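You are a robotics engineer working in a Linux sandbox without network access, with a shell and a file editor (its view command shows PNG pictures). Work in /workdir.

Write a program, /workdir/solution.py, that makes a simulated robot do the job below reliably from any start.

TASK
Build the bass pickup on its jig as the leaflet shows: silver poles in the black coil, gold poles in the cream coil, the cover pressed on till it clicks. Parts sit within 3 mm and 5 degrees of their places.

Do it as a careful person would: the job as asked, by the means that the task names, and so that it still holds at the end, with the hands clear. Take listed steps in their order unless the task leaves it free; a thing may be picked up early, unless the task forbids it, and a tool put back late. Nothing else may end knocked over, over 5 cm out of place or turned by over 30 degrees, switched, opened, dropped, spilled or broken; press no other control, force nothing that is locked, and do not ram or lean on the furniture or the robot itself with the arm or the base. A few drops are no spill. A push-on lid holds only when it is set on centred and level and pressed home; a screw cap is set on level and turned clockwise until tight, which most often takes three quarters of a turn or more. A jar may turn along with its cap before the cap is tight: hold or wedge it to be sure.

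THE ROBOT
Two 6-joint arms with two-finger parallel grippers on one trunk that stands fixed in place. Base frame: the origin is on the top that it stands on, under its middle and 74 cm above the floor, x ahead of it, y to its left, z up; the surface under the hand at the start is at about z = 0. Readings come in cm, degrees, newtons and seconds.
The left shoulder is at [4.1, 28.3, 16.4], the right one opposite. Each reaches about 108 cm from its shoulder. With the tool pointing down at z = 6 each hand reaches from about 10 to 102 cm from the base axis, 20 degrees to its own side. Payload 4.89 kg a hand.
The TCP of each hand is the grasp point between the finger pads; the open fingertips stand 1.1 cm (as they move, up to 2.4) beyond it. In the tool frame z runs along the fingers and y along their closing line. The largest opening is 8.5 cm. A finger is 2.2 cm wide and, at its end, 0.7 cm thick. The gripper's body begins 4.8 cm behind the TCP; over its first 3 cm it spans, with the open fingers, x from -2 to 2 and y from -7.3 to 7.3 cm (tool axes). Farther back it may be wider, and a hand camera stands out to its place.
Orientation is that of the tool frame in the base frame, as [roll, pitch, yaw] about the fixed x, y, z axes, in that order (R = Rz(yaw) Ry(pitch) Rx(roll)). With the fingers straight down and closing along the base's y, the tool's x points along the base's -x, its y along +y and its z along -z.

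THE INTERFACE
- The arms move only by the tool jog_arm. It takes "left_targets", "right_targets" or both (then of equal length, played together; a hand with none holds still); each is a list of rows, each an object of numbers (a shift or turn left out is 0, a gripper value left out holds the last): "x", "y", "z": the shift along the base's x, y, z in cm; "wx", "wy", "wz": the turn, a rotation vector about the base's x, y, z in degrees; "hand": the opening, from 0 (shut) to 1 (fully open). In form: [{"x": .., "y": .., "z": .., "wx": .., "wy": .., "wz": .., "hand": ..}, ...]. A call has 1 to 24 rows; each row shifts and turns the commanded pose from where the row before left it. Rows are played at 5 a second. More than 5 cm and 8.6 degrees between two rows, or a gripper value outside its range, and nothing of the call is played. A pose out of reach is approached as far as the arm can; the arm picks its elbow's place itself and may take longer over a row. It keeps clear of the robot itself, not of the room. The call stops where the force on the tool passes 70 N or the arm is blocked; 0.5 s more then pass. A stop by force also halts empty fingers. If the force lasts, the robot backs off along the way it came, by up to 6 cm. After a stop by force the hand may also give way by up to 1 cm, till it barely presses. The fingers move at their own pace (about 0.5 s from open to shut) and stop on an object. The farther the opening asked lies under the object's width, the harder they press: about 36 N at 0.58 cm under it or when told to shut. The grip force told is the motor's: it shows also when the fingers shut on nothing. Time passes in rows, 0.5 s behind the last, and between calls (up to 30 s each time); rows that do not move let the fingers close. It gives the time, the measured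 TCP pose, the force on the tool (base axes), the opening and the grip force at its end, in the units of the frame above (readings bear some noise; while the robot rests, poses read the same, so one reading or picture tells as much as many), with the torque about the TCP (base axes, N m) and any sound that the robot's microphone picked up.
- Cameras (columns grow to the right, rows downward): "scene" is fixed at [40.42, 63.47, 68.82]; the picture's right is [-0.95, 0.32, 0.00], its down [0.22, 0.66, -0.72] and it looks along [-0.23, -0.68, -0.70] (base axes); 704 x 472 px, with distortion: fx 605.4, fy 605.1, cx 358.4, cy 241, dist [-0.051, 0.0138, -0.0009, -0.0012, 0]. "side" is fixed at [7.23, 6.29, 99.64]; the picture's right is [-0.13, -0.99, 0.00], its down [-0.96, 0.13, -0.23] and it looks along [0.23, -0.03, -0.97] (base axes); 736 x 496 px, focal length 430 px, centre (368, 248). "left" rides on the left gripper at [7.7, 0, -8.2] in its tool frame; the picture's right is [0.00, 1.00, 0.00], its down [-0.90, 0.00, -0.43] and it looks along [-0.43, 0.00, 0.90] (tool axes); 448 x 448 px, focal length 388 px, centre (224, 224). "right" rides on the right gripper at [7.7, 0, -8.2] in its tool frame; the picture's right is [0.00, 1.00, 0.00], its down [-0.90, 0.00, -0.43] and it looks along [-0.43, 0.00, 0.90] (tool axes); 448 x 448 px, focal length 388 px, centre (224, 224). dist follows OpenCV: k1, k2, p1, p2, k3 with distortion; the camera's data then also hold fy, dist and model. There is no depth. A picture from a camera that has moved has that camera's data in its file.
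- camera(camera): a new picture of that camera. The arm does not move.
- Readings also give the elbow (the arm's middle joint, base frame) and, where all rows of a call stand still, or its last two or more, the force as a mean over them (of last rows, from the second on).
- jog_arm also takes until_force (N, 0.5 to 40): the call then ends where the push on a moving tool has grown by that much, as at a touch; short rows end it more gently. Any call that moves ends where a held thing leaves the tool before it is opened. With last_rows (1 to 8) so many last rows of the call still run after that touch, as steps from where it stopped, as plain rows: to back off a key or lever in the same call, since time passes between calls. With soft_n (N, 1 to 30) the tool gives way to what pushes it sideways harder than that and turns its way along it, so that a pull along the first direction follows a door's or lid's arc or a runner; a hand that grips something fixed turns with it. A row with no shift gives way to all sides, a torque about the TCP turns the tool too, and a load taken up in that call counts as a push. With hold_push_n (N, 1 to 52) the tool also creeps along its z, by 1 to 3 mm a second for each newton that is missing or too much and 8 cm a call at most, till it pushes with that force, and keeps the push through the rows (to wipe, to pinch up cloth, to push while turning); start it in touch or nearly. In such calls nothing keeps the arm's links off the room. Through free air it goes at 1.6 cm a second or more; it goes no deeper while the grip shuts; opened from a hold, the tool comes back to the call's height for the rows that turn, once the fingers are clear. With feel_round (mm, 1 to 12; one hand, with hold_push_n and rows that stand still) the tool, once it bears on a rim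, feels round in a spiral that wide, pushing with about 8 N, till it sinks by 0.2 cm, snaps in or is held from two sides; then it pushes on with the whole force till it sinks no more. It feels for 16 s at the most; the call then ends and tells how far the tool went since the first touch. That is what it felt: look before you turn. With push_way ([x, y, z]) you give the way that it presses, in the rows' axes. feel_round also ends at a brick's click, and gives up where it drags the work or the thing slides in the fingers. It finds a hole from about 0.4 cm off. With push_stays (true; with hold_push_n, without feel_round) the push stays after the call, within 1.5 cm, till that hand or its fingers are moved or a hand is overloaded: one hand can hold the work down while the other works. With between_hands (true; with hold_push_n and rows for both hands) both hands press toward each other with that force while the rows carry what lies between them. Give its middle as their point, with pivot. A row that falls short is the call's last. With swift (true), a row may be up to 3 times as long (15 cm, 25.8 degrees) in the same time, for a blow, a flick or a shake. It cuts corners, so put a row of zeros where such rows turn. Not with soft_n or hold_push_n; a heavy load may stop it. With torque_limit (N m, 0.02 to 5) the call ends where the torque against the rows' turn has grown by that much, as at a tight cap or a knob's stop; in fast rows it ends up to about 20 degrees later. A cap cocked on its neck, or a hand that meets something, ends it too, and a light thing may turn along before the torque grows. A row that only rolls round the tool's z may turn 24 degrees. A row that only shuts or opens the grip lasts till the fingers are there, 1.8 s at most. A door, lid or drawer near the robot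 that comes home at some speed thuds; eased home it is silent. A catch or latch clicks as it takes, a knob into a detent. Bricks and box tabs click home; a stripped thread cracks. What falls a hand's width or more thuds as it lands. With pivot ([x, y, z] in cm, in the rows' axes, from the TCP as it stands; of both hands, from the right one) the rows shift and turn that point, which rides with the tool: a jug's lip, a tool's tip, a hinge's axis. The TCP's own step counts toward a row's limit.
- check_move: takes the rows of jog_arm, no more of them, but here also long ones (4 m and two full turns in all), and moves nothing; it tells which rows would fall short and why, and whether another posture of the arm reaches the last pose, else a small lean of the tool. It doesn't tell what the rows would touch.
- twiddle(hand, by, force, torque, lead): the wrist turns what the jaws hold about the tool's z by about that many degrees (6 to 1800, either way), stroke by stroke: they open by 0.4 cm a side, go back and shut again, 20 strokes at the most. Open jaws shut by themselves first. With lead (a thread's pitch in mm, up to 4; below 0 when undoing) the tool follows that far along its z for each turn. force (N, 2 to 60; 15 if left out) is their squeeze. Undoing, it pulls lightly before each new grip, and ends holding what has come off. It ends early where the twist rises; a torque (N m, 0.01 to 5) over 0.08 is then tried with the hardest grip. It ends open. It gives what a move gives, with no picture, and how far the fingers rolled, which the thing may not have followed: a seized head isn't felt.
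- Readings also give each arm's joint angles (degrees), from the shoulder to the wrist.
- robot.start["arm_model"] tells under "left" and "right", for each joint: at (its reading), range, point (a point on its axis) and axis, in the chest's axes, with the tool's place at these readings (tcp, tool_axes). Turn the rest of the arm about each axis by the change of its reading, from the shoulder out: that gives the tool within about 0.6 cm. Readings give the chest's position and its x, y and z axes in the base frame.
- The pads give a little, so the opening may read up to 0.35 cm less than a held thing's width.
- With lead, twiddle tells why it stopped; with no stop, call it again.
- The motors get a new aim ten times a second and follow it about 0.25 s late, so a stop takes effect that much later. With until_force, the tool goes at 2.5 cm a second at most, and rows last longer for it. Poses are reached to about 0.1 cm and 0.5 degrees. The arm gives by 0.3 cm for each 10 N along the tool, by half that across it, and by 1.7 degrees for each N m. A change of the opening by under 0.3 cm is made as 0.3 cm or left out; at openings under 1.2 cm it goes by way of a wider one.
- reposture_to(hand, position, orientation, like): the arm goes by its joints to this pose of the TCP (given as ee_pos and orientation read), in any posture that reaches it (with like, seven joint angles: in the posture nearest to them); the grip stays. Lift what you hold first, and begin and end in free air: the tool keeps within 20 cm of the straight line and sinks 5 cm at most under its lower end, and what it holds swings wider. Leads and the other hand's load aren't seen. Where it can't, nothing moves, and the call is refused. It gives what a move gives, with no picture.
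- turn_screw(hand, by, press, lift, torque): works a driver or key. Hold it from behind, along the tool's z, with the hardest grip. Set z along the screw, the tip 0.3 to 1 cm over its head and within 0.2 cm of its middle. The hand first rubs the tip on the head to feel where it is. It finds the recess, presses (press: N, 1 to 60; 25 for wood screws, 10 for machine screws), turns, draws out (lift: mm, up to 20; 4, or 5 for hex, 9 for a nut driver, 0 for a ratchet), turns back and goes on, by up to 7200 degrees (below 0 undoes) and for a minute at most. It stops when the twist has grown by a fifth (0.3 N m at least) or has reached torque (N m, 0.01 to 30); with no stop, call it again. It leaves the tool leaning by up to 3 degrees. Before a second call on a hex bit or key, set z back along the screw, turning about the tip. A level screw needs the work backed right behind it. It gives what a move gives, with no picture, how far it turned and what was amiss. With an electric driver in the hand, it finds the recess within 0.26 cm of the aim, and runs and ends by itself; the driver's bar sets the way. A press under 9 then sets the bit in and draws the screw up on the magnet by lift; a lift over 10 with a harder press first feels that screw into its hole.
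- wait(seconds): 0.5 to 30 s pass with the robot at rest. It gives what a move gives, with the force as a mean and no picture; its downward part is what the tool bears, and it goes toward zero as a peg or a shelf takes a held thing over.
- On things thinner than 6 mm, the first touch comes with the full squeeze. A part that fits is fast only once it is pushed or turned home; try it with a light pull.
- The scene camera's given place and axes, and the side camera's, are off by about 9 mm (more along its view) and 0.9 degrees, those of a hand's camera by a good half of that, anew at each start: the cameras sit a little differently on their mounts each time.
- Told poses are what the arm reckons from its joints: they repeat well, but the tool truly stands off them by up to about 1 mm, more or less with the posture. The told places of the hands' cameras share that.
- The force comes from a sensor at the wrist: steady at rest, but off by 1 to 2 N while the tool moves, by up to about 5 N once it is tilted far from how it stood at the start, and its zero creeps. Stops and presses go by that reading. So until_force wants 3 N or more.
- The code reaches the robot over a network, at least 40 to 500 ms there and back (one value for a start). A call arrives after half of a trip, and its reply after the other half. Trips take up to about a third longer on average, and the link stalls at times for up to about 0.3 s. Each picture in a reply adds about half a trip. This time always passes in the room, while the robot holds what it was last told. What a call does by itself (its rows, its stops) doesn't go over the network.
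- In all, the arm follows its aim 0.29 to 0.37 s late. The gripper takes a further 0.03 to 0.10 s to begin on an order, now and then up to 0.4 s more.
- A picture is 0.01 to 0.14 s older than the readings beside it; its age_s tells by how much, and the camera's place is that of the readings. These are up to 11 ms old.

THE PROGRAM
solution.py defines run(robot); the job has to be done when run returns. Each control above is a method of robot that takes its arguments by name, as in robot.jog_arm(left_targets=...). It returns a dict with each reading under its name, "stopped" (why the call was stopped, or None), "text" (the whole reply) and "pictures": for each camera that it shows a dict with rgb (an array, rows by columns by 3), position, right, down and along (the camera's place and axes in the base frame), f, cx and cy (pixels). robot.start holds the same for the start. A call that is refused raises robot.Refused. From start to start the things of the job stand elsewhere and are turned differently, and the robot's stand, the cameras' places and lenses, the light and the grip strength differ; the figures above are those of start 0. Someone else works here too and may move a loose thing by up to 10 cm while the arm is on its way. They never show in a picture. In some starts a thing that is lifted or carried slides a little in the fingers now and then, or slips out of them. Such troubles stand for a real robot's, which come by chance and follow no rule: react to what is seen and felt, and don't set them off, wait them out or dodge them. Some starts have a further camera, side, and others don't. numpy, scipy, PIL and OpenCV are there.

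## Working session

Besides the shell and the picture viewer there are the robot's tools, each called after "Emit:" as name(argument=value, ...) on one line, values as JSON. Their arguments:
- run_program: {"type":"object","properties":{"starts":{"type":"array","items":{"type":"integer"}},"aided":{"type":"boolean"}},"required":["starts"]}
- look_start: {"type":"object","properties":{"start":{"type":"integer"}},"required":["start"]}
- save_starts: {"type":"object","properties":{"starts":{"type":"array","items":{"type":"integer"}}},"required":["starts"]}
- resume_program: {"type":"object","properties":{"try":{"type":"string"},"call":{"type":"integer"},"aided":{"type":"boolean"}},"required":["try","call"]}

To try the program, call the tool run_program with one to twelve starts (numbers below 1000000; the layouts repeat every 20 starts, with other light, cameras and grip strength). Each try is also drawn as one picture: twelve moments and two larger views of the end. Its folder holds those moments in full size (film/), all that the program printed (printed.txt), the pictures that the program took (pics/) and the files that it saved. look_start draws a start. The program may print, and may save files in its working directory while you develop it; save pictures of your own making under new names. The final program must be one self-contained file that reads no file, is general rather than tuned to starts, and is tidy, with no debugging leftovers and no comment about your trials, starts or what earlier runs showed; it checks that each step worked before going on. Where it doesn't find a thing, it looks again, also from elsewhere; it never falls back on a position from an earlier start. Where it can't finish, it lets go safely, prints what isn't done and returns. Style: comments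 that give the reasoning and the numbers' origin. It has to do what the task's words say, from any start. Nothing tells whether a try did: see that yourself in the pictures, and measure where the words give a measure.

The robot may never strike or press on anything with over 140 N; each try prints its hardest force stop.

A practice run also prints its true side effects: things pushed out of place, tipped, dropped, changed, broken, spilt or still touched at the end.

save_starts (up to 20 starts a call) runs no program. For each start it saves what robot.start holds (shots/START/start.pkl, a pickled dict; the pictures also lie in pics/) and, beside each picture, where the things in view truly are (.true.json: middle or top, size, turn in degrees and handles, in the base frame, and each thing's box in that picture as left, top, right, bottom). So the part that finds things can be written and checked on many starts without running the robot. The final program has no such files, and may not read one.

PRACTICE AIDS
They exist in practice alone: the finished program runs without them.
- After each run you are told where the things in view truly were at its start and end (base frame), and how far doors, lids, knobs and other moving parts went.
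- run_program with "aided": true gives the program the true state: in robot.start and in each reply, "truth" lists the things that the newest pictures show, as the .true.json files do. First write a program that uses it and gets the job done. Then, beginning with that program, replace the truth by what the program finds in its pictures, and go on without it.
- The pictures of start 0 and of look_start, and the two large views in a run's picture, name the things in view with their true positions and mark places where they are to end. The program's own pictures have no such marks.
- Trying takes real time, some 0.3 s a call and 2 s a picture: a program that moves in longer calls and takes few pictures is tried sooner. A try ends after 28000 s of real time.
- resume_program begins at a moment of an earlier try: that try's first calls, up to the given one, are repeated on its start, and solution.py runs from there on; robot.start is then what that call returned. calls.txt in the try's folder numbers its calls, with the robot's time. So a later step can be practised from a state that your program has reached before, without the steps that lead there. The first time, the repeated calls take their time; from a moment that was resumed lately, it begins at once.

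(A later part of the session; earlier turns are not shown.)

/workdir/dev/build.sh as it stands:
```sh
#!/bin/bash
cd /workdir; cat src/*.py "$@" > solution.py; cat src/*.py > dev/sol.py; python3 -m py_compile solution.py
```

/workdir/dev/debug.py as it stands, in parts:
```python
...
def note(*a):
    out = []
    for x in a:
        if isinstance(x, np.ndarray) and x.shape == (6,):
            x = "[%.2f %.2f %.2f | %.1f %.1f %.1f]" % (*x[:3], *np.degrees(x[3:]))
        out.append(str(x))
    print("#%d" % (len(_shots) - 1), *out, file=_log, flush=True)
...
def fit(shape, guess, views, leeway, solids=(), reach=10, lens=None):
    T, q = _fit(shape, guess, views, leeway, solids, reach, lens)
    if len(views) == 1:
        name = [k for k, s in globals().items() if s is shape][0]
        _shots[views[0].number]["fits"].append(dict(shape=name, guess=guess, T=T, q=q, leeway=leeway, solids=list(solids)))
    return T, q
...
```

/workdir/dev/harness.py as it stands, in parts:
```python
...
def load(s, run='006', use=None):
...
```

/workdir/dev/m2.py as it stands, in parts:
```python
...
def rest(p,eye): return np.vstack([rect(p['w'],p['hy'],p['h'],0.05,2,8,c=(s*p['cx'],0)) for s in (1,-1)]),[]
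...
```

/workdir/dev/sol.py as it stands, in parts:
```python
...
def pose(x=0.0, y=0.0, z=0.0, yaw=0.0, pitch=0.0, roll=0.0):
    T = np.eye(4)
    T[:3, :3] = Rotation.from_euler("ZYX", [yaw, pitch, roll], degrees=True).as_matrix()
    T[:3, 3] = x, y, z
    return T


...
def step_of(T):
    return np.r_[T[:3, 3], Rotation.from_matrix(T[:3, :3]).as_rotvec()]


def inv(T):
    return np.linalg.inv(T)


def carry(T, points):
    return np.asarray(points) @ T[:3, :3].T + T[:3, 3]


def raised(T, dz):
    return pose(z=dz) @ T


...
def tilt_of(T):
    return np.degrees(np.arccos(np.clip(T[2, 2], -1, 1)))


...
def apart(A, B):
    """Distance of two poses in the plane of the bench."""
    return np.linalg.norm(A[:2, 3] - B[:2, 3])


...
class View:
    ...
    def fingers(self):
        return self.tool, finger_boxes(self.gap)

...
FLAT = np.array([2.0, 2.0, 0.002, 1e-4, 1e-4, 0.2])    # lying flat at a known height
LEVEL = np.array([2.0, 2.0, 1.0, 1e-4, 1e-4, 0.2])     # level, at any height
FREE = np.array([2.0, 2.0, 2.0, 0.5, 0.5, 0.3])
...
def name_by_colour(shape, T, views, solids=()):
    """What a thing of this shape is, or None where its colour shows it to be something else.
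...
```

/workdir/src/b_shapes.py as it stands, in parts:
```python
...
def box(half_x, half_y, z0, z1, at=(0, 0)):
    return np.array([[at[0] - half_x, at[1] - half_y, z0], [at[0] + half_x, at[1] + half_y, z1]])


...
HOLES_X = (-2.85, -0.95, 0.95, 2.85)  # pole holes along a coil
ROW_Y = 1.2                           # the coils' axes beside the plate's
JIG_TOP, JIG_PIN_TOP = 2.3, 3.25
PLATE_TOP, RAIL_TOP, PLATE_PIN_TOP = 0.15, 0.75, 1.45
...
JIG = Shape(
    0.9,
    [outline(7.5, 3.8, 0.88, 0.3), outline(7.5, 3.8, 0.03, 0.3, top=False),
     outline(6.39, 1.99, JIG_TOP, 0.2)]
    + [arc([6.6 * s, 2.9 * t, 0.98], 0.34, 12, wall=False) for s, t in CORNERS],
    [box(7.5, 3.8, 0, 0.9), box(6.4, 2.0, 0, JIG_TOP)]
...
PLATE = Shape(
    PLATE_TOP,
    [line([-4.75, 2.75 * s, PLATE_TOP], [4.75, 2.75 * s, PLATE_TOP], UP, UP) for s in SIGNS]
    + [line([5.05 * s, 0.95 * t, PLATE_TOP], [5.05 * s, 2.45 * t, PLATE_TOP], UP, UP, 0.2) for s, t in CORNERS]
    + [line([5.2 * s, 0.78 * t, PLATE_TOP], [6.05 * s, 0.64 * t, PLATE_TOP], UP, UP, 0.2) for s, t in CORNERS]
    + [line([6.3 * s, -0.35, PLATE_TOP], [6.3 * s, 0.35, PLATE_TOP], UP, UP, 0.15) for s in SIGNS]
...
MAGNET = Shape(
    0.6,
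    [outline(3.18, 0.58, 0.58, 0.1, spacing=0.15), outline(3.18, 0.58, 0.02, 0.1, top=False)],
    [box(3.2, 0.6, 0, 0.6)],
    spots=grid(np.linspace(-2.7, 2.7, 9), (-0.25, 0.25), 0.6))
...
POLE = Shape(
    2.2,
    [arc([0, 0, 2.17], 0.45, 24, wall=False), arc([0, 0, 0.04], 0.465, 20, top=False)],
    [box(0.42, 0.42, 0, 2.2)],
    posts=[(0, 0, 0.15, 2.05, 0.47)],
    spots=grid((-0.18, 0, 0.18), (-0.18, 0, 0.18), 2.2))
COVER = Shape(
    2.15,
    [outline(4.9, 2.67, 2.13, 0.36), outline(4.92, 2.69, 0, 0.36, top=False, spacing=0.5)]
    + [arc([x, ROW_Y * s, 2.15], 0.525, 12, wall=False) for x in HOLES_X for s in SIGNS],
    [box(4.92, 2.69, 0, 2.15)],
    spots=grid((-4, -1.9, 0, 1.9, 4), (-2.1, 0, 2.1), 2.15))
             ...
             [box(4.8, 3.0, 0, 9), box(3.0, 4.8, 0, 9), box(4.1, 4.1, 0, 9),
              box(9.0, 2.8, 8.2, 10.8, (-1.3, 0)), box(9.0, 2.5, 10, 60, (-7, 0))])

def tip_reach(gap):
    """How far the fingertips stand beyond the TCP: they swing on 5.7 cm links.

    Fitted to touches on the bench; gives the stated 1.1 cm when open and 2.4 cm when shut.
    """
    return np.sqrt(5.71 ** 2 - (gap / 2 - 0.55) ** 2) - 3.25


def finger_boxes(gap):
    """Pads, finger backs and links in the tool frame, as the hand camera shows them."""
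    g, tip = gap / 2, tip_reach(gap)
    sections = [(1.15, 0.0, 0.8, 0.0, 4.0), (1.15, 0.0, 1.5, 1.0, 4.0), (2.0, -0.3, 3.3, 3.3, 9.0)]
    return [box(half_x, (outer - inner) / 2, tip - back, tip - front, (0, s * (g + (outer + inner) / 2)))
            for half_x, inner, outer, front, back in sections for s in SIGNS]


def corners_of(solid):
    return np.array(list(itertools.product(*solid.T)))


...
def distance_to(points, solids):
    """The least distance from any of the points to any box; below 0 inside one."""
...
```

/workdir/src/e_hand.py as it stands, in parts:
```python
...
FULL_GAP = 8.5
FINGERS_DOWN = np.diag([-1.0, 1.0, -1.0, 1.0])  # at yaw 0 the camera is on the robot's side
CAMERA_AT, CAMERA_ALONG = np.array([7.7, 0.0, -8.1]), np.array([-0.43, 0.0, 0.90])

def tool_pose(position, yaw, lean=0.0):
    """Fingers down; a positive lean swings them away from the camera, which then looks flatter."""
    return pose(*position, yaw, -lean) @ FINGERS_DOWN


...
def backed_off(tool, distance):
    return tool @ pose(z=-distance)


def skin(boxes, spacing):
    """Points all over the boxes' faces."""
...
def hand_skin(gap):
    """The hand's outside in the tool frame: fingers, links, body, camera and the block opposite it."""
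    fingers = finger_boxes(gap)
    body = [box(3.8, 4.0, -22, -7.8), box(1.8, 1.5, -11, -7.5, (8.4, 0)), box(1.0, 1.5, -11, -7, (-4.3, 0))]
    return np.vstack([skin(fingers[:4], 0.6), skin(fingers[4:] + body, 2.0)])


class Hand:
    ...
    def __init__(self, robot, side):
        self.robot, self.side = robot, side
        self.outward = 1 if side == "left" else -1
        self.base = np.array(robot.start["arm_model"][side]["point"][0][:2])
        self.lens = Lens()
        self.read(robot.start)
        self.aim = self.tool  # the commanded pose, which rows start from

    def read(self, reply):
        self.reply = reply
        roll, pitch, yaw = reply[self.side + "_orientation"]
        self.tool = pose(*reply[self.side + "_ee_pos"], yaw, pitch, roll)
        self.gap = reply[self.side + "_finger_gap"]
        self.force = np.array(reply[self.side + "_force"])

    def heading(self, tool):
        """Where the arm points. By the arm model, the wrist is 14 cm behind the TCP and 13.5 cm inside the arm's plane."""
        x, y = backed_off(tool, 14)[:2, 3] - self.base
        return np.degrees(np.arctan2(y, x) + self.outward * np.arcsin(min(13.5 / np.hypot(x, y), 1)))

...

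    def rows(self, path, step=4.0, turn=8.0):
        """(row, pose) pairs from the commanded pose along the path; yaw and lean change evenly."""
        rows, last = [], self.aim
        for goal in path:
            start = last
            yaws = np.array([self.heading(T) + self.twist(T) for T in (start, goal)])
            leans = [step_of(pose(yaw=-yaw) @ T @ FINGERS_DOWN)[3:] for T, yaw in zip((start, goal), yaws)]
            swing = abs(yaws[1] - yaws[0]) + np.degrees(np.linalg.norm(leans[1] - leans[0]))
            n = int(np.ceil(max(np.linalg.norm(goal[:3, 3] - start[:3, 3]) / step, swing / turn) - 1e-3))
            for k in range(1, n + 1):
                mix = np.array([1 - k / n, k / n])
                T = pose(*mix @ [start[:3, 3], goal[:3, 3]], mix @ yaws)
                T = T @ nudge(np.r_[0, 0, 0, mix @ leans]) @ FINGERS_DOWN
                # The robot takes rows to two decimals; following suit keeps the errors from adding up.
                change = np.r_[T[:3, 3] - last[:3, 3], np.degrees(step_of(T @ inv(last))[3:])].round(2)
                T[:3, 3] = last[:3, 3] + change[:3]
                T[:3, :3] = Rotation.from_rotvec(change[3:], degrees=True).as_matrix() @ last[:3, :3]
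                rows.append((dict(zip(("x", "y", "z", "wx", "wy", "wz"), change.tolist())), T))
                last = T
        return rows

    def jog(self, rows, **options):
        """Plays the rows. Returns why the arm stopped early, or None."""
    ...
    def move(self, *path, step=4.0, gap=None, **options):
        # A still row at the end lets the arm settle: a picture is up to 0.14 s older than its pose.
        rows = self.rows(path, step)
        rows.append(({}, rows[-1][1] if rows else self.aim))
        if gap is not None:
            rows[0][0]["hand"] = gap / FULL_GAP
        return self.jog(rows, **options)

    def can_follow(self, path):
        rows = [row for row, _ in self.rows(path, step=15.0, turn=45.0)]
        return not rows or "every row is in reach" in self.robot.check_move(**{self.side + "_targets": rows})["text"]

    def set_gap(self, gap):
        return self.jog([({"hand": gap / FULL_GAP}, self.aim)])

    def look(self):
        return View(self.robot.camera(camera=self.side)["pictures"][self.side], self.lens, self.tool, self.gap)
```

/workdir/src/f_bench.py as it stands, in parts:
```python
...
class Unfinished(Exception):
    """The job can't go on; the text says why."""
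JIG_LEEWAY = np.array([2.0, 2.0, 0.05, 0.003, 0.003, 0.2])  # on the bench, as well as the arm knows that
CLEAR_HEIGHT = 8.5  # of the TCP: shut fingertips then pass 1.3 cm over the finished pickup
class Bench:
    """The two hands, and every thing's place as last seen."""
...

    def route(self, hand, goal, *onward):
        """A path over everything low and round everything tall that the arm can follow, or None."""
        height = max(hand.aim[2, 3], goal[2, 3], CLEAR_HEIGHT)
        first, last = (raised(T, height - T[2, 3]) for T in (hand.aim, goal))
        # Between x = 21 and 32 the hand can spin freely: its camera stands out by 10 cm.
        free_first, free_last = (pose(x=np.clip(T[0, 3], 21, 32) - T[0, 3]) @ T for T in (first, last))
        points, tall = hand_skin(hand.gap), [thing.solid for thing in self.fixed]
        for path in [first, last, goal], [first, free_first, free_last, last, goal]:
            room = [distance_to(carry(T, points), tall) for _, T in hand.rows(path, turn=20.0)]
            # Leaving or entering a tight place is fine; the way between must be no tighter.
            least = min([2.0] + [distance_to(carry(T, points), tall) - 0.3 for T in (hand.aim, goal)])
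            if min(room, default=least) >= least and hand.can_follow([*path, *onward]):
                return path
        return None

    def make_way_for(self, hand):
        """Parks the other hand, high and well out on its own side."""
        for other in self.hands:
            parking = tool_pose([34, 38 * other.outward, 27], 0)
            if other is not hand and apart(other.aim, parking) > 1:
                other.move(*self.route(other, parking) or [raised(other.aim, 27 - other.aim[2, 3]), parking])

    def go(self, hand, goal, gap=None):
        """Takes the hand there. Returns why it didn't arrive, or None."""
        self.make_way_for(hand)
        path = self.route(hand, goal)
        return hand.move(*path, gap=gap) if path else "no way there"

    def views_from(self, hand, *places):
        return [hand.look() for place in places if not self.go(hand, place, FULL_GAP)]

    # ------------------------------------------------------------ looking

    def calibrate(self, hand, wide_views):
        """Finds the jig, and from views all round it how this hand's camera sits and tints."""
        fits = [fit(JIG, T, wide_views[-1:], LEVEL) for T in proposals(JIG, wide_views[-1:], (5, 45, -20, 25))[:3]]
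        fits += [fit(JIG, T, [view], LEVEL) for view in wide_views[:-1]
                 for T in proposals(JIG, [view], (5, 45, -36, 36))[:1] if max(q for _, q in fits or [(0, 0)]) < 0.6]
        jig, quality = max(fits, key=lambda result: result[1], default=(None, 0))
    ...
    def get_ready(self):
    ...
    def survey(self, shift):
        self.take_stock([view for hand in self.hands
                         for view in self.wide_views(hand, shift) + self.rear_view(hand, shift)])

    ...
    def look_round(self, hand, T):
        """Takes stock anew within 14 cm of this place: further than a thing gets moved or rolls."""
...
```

```bash
cd /workdir; python3 - <<'E'
import re
def sub(path, a, b):
    s=open(path).read()
    assert s.count(a)==1, (path, a, s.count(a))
    open(path,'w').write(s.replace(a,b))
sub('src/b_shapes.py','box(9.0, 2.8, 8.2, 10.8, (-1.3, 0))','box(9.3, 2.7, 8.4, 10.7, (-2, 0))')
sub('src/e_hand.py','''        self.aim = self.tool  # the commanded pose, which rows start from
''','''        self.aim = self.tool  # the commanded pose, which rows start from
        self.load = np.zeros((0, 3))  # the outside of what it holds, in the tool frame
''')
sub('src/e_hand.py','''    def rows(self, path''','''    def too_near(self, tool):
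        """Whether the wrist, 24 cm behind the TCP, would meet the arm's own upper link."""
        return np.linalg.norm(backed_off(tool, 24.2)[:2, 3] - self.base) < 24.5

    def parking(self, swing):
        """High up, with the arm swung this far outward from straight ahead."""
        angle = np.radians(swing) - np.arcsin(13.5 / 42)
        x, y = self.base + 42 * np.array([np.cos(angle), self.outward * np.sin(angle)])
        return tool_pose([x, y, 34], swing * self.outward)

    @property
    def swing(self):
        """How far out the arm is parked, or None if it isn't."""
        swing = self.outward * self.heading(self.aim)
        parked = swing > AHEAD - 2 and np.linalg.norm((self.parking(swing) - self.aim)[:3, 3]) < 2
        return swing if parked else None

    def swing_to(self, swing):
        if abs(swing - self.swing) > 2:
            self.move(*map(self.parking, np.linspace(self.swing, swing, 7)))

    def rows(self, path''')
sub('src/e_hand.py','''CAMERA_AT, CAMERA_ALONG''','''AHEAD, AWAY = 20, 130  # parking: clear of the work, and clear of the bench round the arm's own base
CAMERA_AT, CAMERA_ALONG''')
s=open('src/f_bench.py').read()
a=s.index('    def route('); b=s.index('    def views_from')
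s=s[:a]+'''    def route(self, hand, goal, *onward):
        """A path over everything low and round everything tall that the arm can follow, or None."""
        first, last = (raised(T, max(0, CLEAR_HEIGHT - T[2, 3])) for T in (hand.aim, goal))
        # Between x = 21 and 32 the hand can spin freely: its camera stands out by 10 cm.
        free_first, free_last = (pose(x=np.clip(T[0, 3], 21, 32) - T[0, 3]) @ T for T in (first, last))
        over_jig = [pose(*self.jig.pose[:2, 3] - T[:2, 3]) @ T for T in (first, last)] if self.built else []
        points, tall = np.vstack([hand_skin(hand.gap), hand.load]), [thing.solid for thing in self.fixed]
        # Leaving or entering a tight place is fine; the way between must be no tighter.
        least = min([2.0] + [distance_to(carry(T, points), tall) - 0.3 for T in (hand.aim, goal)])
        for between in [], [free_first, free_last], [free_first, *over_jig, free_last]:
            path = [first, *between, last, goal]
            room = [distance_to(carry(T, points), tall) for _, T in hand.rows(path, step=2.0, turn=12.0)]
            if min(room, default=least) >= least and hand.can_follow([*path, *onward]):
                return path
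        return None

    def park(self, hand):
        if hand.swing is None:
            hand.move(*self.route(hand, hand.parking(AHEAD)) or [raised(hand.aim, 10), hand.parking(AHEAD)])
        if hand.swing is None:
            raise Unfinished(f"the {hand.side} arm couldn't be moved out of the way")

    def make_way(self, hand, goal):
        """Parks the other arm, right round where the goal is near its base, and brings this one back."""
        other, = (other for other in self.hands if other is not hand)
        self.park(other)
        if np.linalg.norm(goal[:2, 3] - other.base) < 32:
            other.swing_to(AWAY)
        if hand.swing:
            hand.swing_to(AHEAD)

    def go(self, hand, goal, gap=None):
        """Takes the hand there. Returns why it didn't arrive, or None."""
        self.make_way(hand, goal)
        path = self.route(hand, goal)
        return hand.move(*path, gap=gap) if path else "no way there"

'''+s[b:]
open('src/f_bench.py','w').write(s)
E
cat > src/g_job.py <<'E'
# ---------------------------------------------------------------- the job

class Step:
    """One step of the leaflet.

    base, seat: the index of the built thing that takes the part, and the part's place on that.
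    width, tip: the part is gripped across this width, with the fingertips this high on it.
    mouth, floor: how far over the seat the part can first catch on something, and the fingers.
    """

    def __init__(self, name, base, seat, width, tip, mouth, floor=0.0):
        self.name, self.base, self.seat = name, base, seat
        self.width, self.tip, self.mouth, self.floor = width, tip, mouth, floor


STEPS = [
    # The plate is too thin to pinch off the bench, so it is taken by its two rails.
    Step("plate", 0, pose(z=JIG_TOP), 4.5, 0.28, JIG_PIN_TOP - JIG_TOP),
    Step("magnet", 1, pose(z=PLATE_TOP), 1.2, 0.18, 0.24),
    Step("black coil", 1, pose(y=ROW_Y, z=RAIL_TOP), 2.3, 0.15, PLATE_PIN_TOP - RAIL_TOP),
    # No finger fits between the coils: the second is held by its top, started on its pins and let go.
    Step("cream coil", 1, pose(y=-ROW_Y, z=RAIL_TOP), 2.3, 0.95, 1.3, floor=1.3),
    # A pole stands on the plate, 1.9 cm under the coil's top, where the fingers must stop.
    *(Step(name, base, pose(x=x, z=PLATE_TOP - RAIL_TOP), 0.95, 1.45, 1.9, floor=1.9)
      for name, base in (("silver pole", 3), ("gold pole", 4)) for x in HOLES_X),
    Step("cover", 1, pose(z=PLATE_TOP), 5.38, 1.0, 2.2),
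]

LIFT = 6.0     # parts travel this high: the finished pickup is 4.65 cm tall
SPARE = 1.2    # the fingers open this much wider than the part
HELD = np.array([0.5, 0.3, 0.15, 0.02, 0.03, 0.05])
BUILT = np.array([0.3, 0.3, 0.002, 1e-4, 1e-4, 0.02])


def grip_on(step, shape, offset, lean):
    """The tool's pose in the part's frame. Leaning lowers a corner of the 2.2 cm wide fingertip."""
    height = step.tip + (0 if shape is POLE else 1.1 * abs(np.sin(np.radians(lean))))
    return backed_off(tool_pose([offset, 0, height], 0, lean), tip_reach(step.width))


def grip_options(bench, step, thing, hand):
    """(cost, turn of the thing's frame, grip) for this hand: roomy, upright and central ones first."""
    shape, points = thing.shape, hand_skin(step.width + SPARE)
    low, tall = bench.solids(thing.pose, thing), [other.solid for other in bench.fixed]
    offsets = [0] if shape in (POLE, MAGNET) else [0, 1, -1, 2, -2]
    options = []
    for lean in (0, 12, -12, 24, -24, 34, -34) if shape is POLE else (0, 10, -10, 20, -20):
        for turn, offset in itertools.product(range(0, 360, 15 if shape is POLE else 180), offsets):
            grip = grip_on(step, shape, offset, lean)
            tool = thing.pose @ pose(yaw=turn) @ grip
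            twist = abs(hand.twist(tool))
            if twist > 165 or hand.too_near(tool):
                continue
            room = distance_to(carry(tool, points), low)
            # The tall things are known less exactly, and are passed on the way down as well.
            room = min(room, min(distance_to(carry(backed_off(tool, d), points), tall) for d in (0, 3, LIFT)) - 0.5)
            cost = -min(room, 0.6) + 0.1 * abs(offset) + abs(lean) * (0.006 if shape is POLE else 0.03) + twist / 1500
            if room > 0:
                options.append((cost, turn, grip))
        if any(cost < -0.4 for cost, *_ in options):
            break
    return sorted(options, key=lambda option: option[0])


def plan_grip(bench, step, thing):
    """The hand, the grip and the path to it; turns the thing's frame to suit."""
    choices = [(hand, grip_options(bench, step, thing, hand)) for hand in bench.hands]
    # The far arm has to reach round the mast and the near arm's base.
    choices = sorted((choice for choice in choices if choice[1]),
                     key=lambda choice: choice[1][0][0] - 0.006 * choice[0].outward * thing.pose[1, 3])
    for hand, options in choices:
        bench.make_way(hand, thing.pose)
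        for _, turn, grip in options[:15]:
            tool = thing.pose @ pose(yaw=turn) @ grip
            path = bench.route(hand, backed_off(tool, LIFT), tool)
            if path:
                thing.pose = thing.pose @ pose(yaw=turn)
                return hand, grip, path
    return None


def choose(bench, name):
    """The loose thing to try next. From afar a pole's colour can deceive, so any may be worth a close look."""
    for shift in 0.0, 4.0, None:
        named = [thing for thing in bench.loose if thing.name == name]
        doubtful = [thing for thing in bench.loose if thing.shape is POLE and not thing.seen_close and "pole" in name]
        if named or doubtful:
            return (named + doubtful)[0]
        if shift is not None:
            bench.survey(shift)
    raise Unfinished(f"no {name} was found")


def see_close(bench, hand, thing):
    """Measures a loose thing from just above. False if it isn't there."""
    views, solids = [hand.look()], bench.solids(thing.pose, thing)
    leeway = FLAT if thing.shape is POLE else FREE if thing.shape is PLATE else LEVEL
    T, quality = fit(thing.shape, thing.pose, views, leeway, solids, reach=10)
    name = "plate" if thing.shape is PLATE else name_by_colour(thing.shape, T, views, solids)
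    note("close", hand.side, thing.name, name, round(quality, 2), T[:3, 3].round(2), step_of(inv(thing.pose) @ T))
    if quality < 0.6 or not name:
        return False
    thing.name, thing.pose, thing.seen_close = name, T, True
    return True


def pick(bench, step):
    """Lifts a part for this step. Returns the hand and the thing, or None where that failed."""
    thing = choose(bench, step.name)
    plan = plan_grip(bench, step, thing)
    if not plan:
        raise Unfinished(f"the {thing.name} can't be reached")
    hand, grip, path = plan
    expected = thing.pose
    if hand.move(*path, gap=step.width + SPARE) or not see_close(bench, hand, thing):
        bench.look_round(hand, expected)
        return None
    if thing.name != step.name or apart(thing.pose, expected) > 0.8:
        return None
    tool = thing.pose @ grip
    hand.move(backed_off(tool, 2.5))
    blocked = hand.move(tool, step=0.3, until_force=5)
    note("down", blocked, step_of(inv(tool) @ hand.tool), "lean", round(180 - tilt_of(grip)))
    if not blocked:
        hand.set_gap(0)
        note("gap", hand.gap)
        # The pads give by up to 0.35 cm.
        if -0.4 < hand.gap - step.width < 0.2:
            held = inv(hand.tool) @ thing.pose
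            hand.load = carry(held, skin(thing.shape.boxes, 1.0))
            hand.move(backed_off(tool, 1.0), backed_off(tool, LIFT), step=1.5)
            bench.loose.remove(thing)
            return hand, thing, held
    hand.set_gap(step.width + SPARE)
    hand.move(backed_off(tool, LIFT))
    bench.look_round(hand, expected)
    return None


def see_seat(bench, step, view, *others):
    """The seat's pose in this picture: the jig gives the height, the part that bears the seat the rest."""
    solids = [thing.solid for thing in bench.built[1:] + list(others)]
    jig, quality = fit(JIG, bench.jig.pose, [view], JIG_LEEWAY, solids, reach=6)
    note("jig", round(quality, 2), step_of(inv(bench.jig.pose) @ jig))
    if quality > 0.6:
        shift = jig @ inv(bench.jig.pose)
        for thing in bench.built:
            thing.pose = shift @ thing.pose
    base = bench.built[step.base]
    if step.base:
        solids = [thing.solid for thing in bench.built[1:] + list(others) if thing is not base]
        T, quality = fit(base.shape, base.pose, [view], BUILT, solids, reach=4)
        note("base", round(quality, 2), step_of(inv(base.pose) @ T))
        if quality > 0.6:
            base.pose = T
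    return base.pose @ step.seat


def place(bench, step, hand, thing, held):
    """Carries the part over its seat, lines it up there by sight and sets it in."""
    seat = bench.built[step.base].pose @ step.seat
    hover = step.mouth + 0.6
    for turn in sorted((pose(), pose(yaw=180)), key=lambda T: abs(hand.twist(seat @ T @ inv(held)))):
        tool = raised(seat @ turn @ inv(held), hover)
        path = bench.route(hand, raised(tool, max(0, LIFT - seat[2, 3] - hover)), tool)
        if path:
            break
    else:
        raise Unfinished(f"the {thing.name} can't be brought to the jig")
    stopped = hand.move(*path, tool)
    note("carried", stopped, hand.gap)
    for attempt in range(4):
        for _ in range(3):
            view = hand.look()
            leeway = HELD * [1, 1, 0.1, 1, 1, 0.01] if thing.shape is POLE else HELD
            thing.pose, quality = fit(thing.shape, hand.tool @ held, [view], leeway, reach=10)
            note("held", round(quality, 2), step_of(inv(hand.tool @ held) @ thing.pose))
            held = inv(hand.tool) @ thing.pose
            seat = see_seat(bench, step, view, thing)
            home = seat @ turn @ inv(held)
            error = step_of(inv(raised(seat @ turn, hover)) @ thing.pose)
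            note("error", error, "aim", step_of(inv(hand.aim) @ hand.tool))
            if np.linalg.norm(error[:2]) < 0.15 and np.linalg.norm(error[3:]) < 0.03:
                break
            hand.move(raised(home, hover))
        tips = np.vstack([corners_of(solid) for solid in finger_boxes(step.width)[:2]])
        let_go = max(0, step.floor + 0.08 - carry(inv(held), tips)[:, 2].min())
        hand.move(raised(home, step.mouth + 0.2))
        note("over", step_of(inv(hand.tool) @ raised(home, step.mouth + 0.2)))
        stopped = hand.move(raised(home, let_go or -0.3), step=0.15, until_force=5)
        left = hand.tool[2, 3] - home[2, 3]
        note("set", bool(stopped), round(left, 2), "let_go", round(let_go, 2), hand.force, step_of(inv(hand.tool) @ home))
        if thing.shape is COVER and left < 0.6:
            stopped = hand.move(raised(home, -1.2), step=0.15, until_force=30)
            note("press", stopped, round(hand.tool[2, 3] - home[2, 3], 2), hand.force, hand.reply["text"][-600:], list(hand.reply))
            hand.move(raised(home, 0.1))
            break
        if left < let_go + 0.17:
            break
        if attempt >= 1 and thing.shape is POLE:
            r = hand.jog([({}, hand.aim)] * 2, hold_push_n=8, feel_round=2)
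            hand.aim = hand.tool
            left = hand.tool[2, 3] - home[2, 3]
            note("feel", r, round(left, 2), hand.force, step_of(inv(hand.tool) @ home), hand.reply["text"][:500])
            if left < let_go + 0.17:
                hand.move(raised(hand.aim, 0.3))
                break
        hand.move(raised(home, hover))
    hand.set_gap(step.width + 0.55)
    hand.load = hand.load[:0]
    hand.move(backed_off(hand.aim, 1.5), backed_off(hand.aim, 4.5), step=1.5)
    hand.set_gap(FULL_GAP)
    view = hand.look()
    thing.pose = seat
    seat = see_seat(bench, step, view, thing)
    solids = [other.solid for other in bench.built]
    leeway = np.array([0.02, 0.02, 1.0, 1e-4, 1e-4, 1e-4]) if thing.shape is POLE else FREE
    T, quality = fit(thing.shape, seat, [view], leeway, solids, reach=10)
    note("placed", thing.name, round(quality, 2), step_of(inv(seat) @ T))
    thing.pose, _ = fit(thing.shape, seat, [view], BUILT, solids, reach=4)
    bench.built.append(thing)


def run(robot):
    bench = Bench(robot)
    bench.get_ready()
    note([(t.name, t.pose[:3, 3].round(1).tolist()) for t in bench.loose])
    for step in STEPS:
        note("=====", step.name)
        for _ in range(6):
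            picked = pick(bench, step)
            if picked:
                place(bench, step, *picked)
                break
        else:
            raise Unfinished(step.name)
    for hand in bench.hands:
        bench.park(hand)
E
bash dev/build.sh dev/debug.py
```

```text
(no output)
```

Emit:
run_program(starts=[5])

```text
start 5: the program ran to its end; ended at 592 s after 377 calls; force stops 0; side effects: none; picture: runs/010_start5/film.png
truly, at the start (base frame, cm): base plate middle [35.2, 20.0, 0.8], turned -92.0 degrees; bar magnet middle [28.6, 19.7, 1.3], turned -119.0 degrees; black coil middle [8.3, 20.3, 0.7], turned 2.0 degrees; silver pole piece middle [29.7, -23.5, 1.1], turned 126.0 degrees; silver pole piece middle [30.2, -3.0, 1.1], turned -150.0 degrees; silver pole piece middle [12.0, 1.1, 1.1], turned -118.0 degrees; silver pole piece middle [41.5, 1.8, 1.1], turned 140.0 degrees; cream coil middle [36.2, 3.0, 0.7], turned -68.0 degrees; gold pole piece middle [36.4, 11.5, 1.1], turned 99.0 degrees; gold pole piece middle [38.9, -5.3, 1.1], turned -12.0 degrees; gold pole piece middle [32.8, -5.9, 1.1], turned 156.0 degrees; gold pole piece middle [8.0, -5.1, 1.1], turned 147.0 degrees; bass cover middle [38.3, -23.2, 1.1], turned 127.0 degrees; leaflet middle [56.2, -2.9, 13.3], turned -91.0 degrees; magnet rest middle [28.6, 19.7, 0.5], turned -119.0 degrees
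truly, at the end (base frame, cm): base plate middle [24.8, 3.0, 3.2], turned -90.0 degrees; bar magnet middle [24.8, 3.0, 2.9], turned 89.0 degrees; black coil middle [23.6, 2.9, 3.9], turned 90.0 degrees; silver pole piece middle [23.6, 0.1, 3.7], turned -166.0 degrees; silver pole piece middle [23.6, 2.0, 3.7], turned -60.0 degrees; silver pole piece middle [23.6, 3.9, 3.7], turned -73.0 degrees; silver pole piece middle [23.6, 5.8, 3.7], turned 80.0 degrees; cream coil middle [26.0, 2.9, 3.9], turned -90.0 degrees; gold pole piece middle [26.0, 5.8, 3.7], turned 39.0 degrees; gold pole piece middle [26.0, 2.0, 3.7], turned 48.0 degrees; gold pole piece middle [26.0, 0.1, 3.7], turned -140.0 degrees; gold pole piece middle [26.0, 3.9, 3.7], turned 116.0 degrees; bass cover middle [24.8, 3.0, 3.7], turned -90.0 degrees; knurled nut middle [30.3, 41.5, 1.8], turned -90.0 degrees; knurled nut middle [26.3, 41.5, 1.8], turned -90.0 degrees; peg board middle [28.3, 41.5, 1.0], turned -90.0 degrees
pictures 76 cpu 18
```

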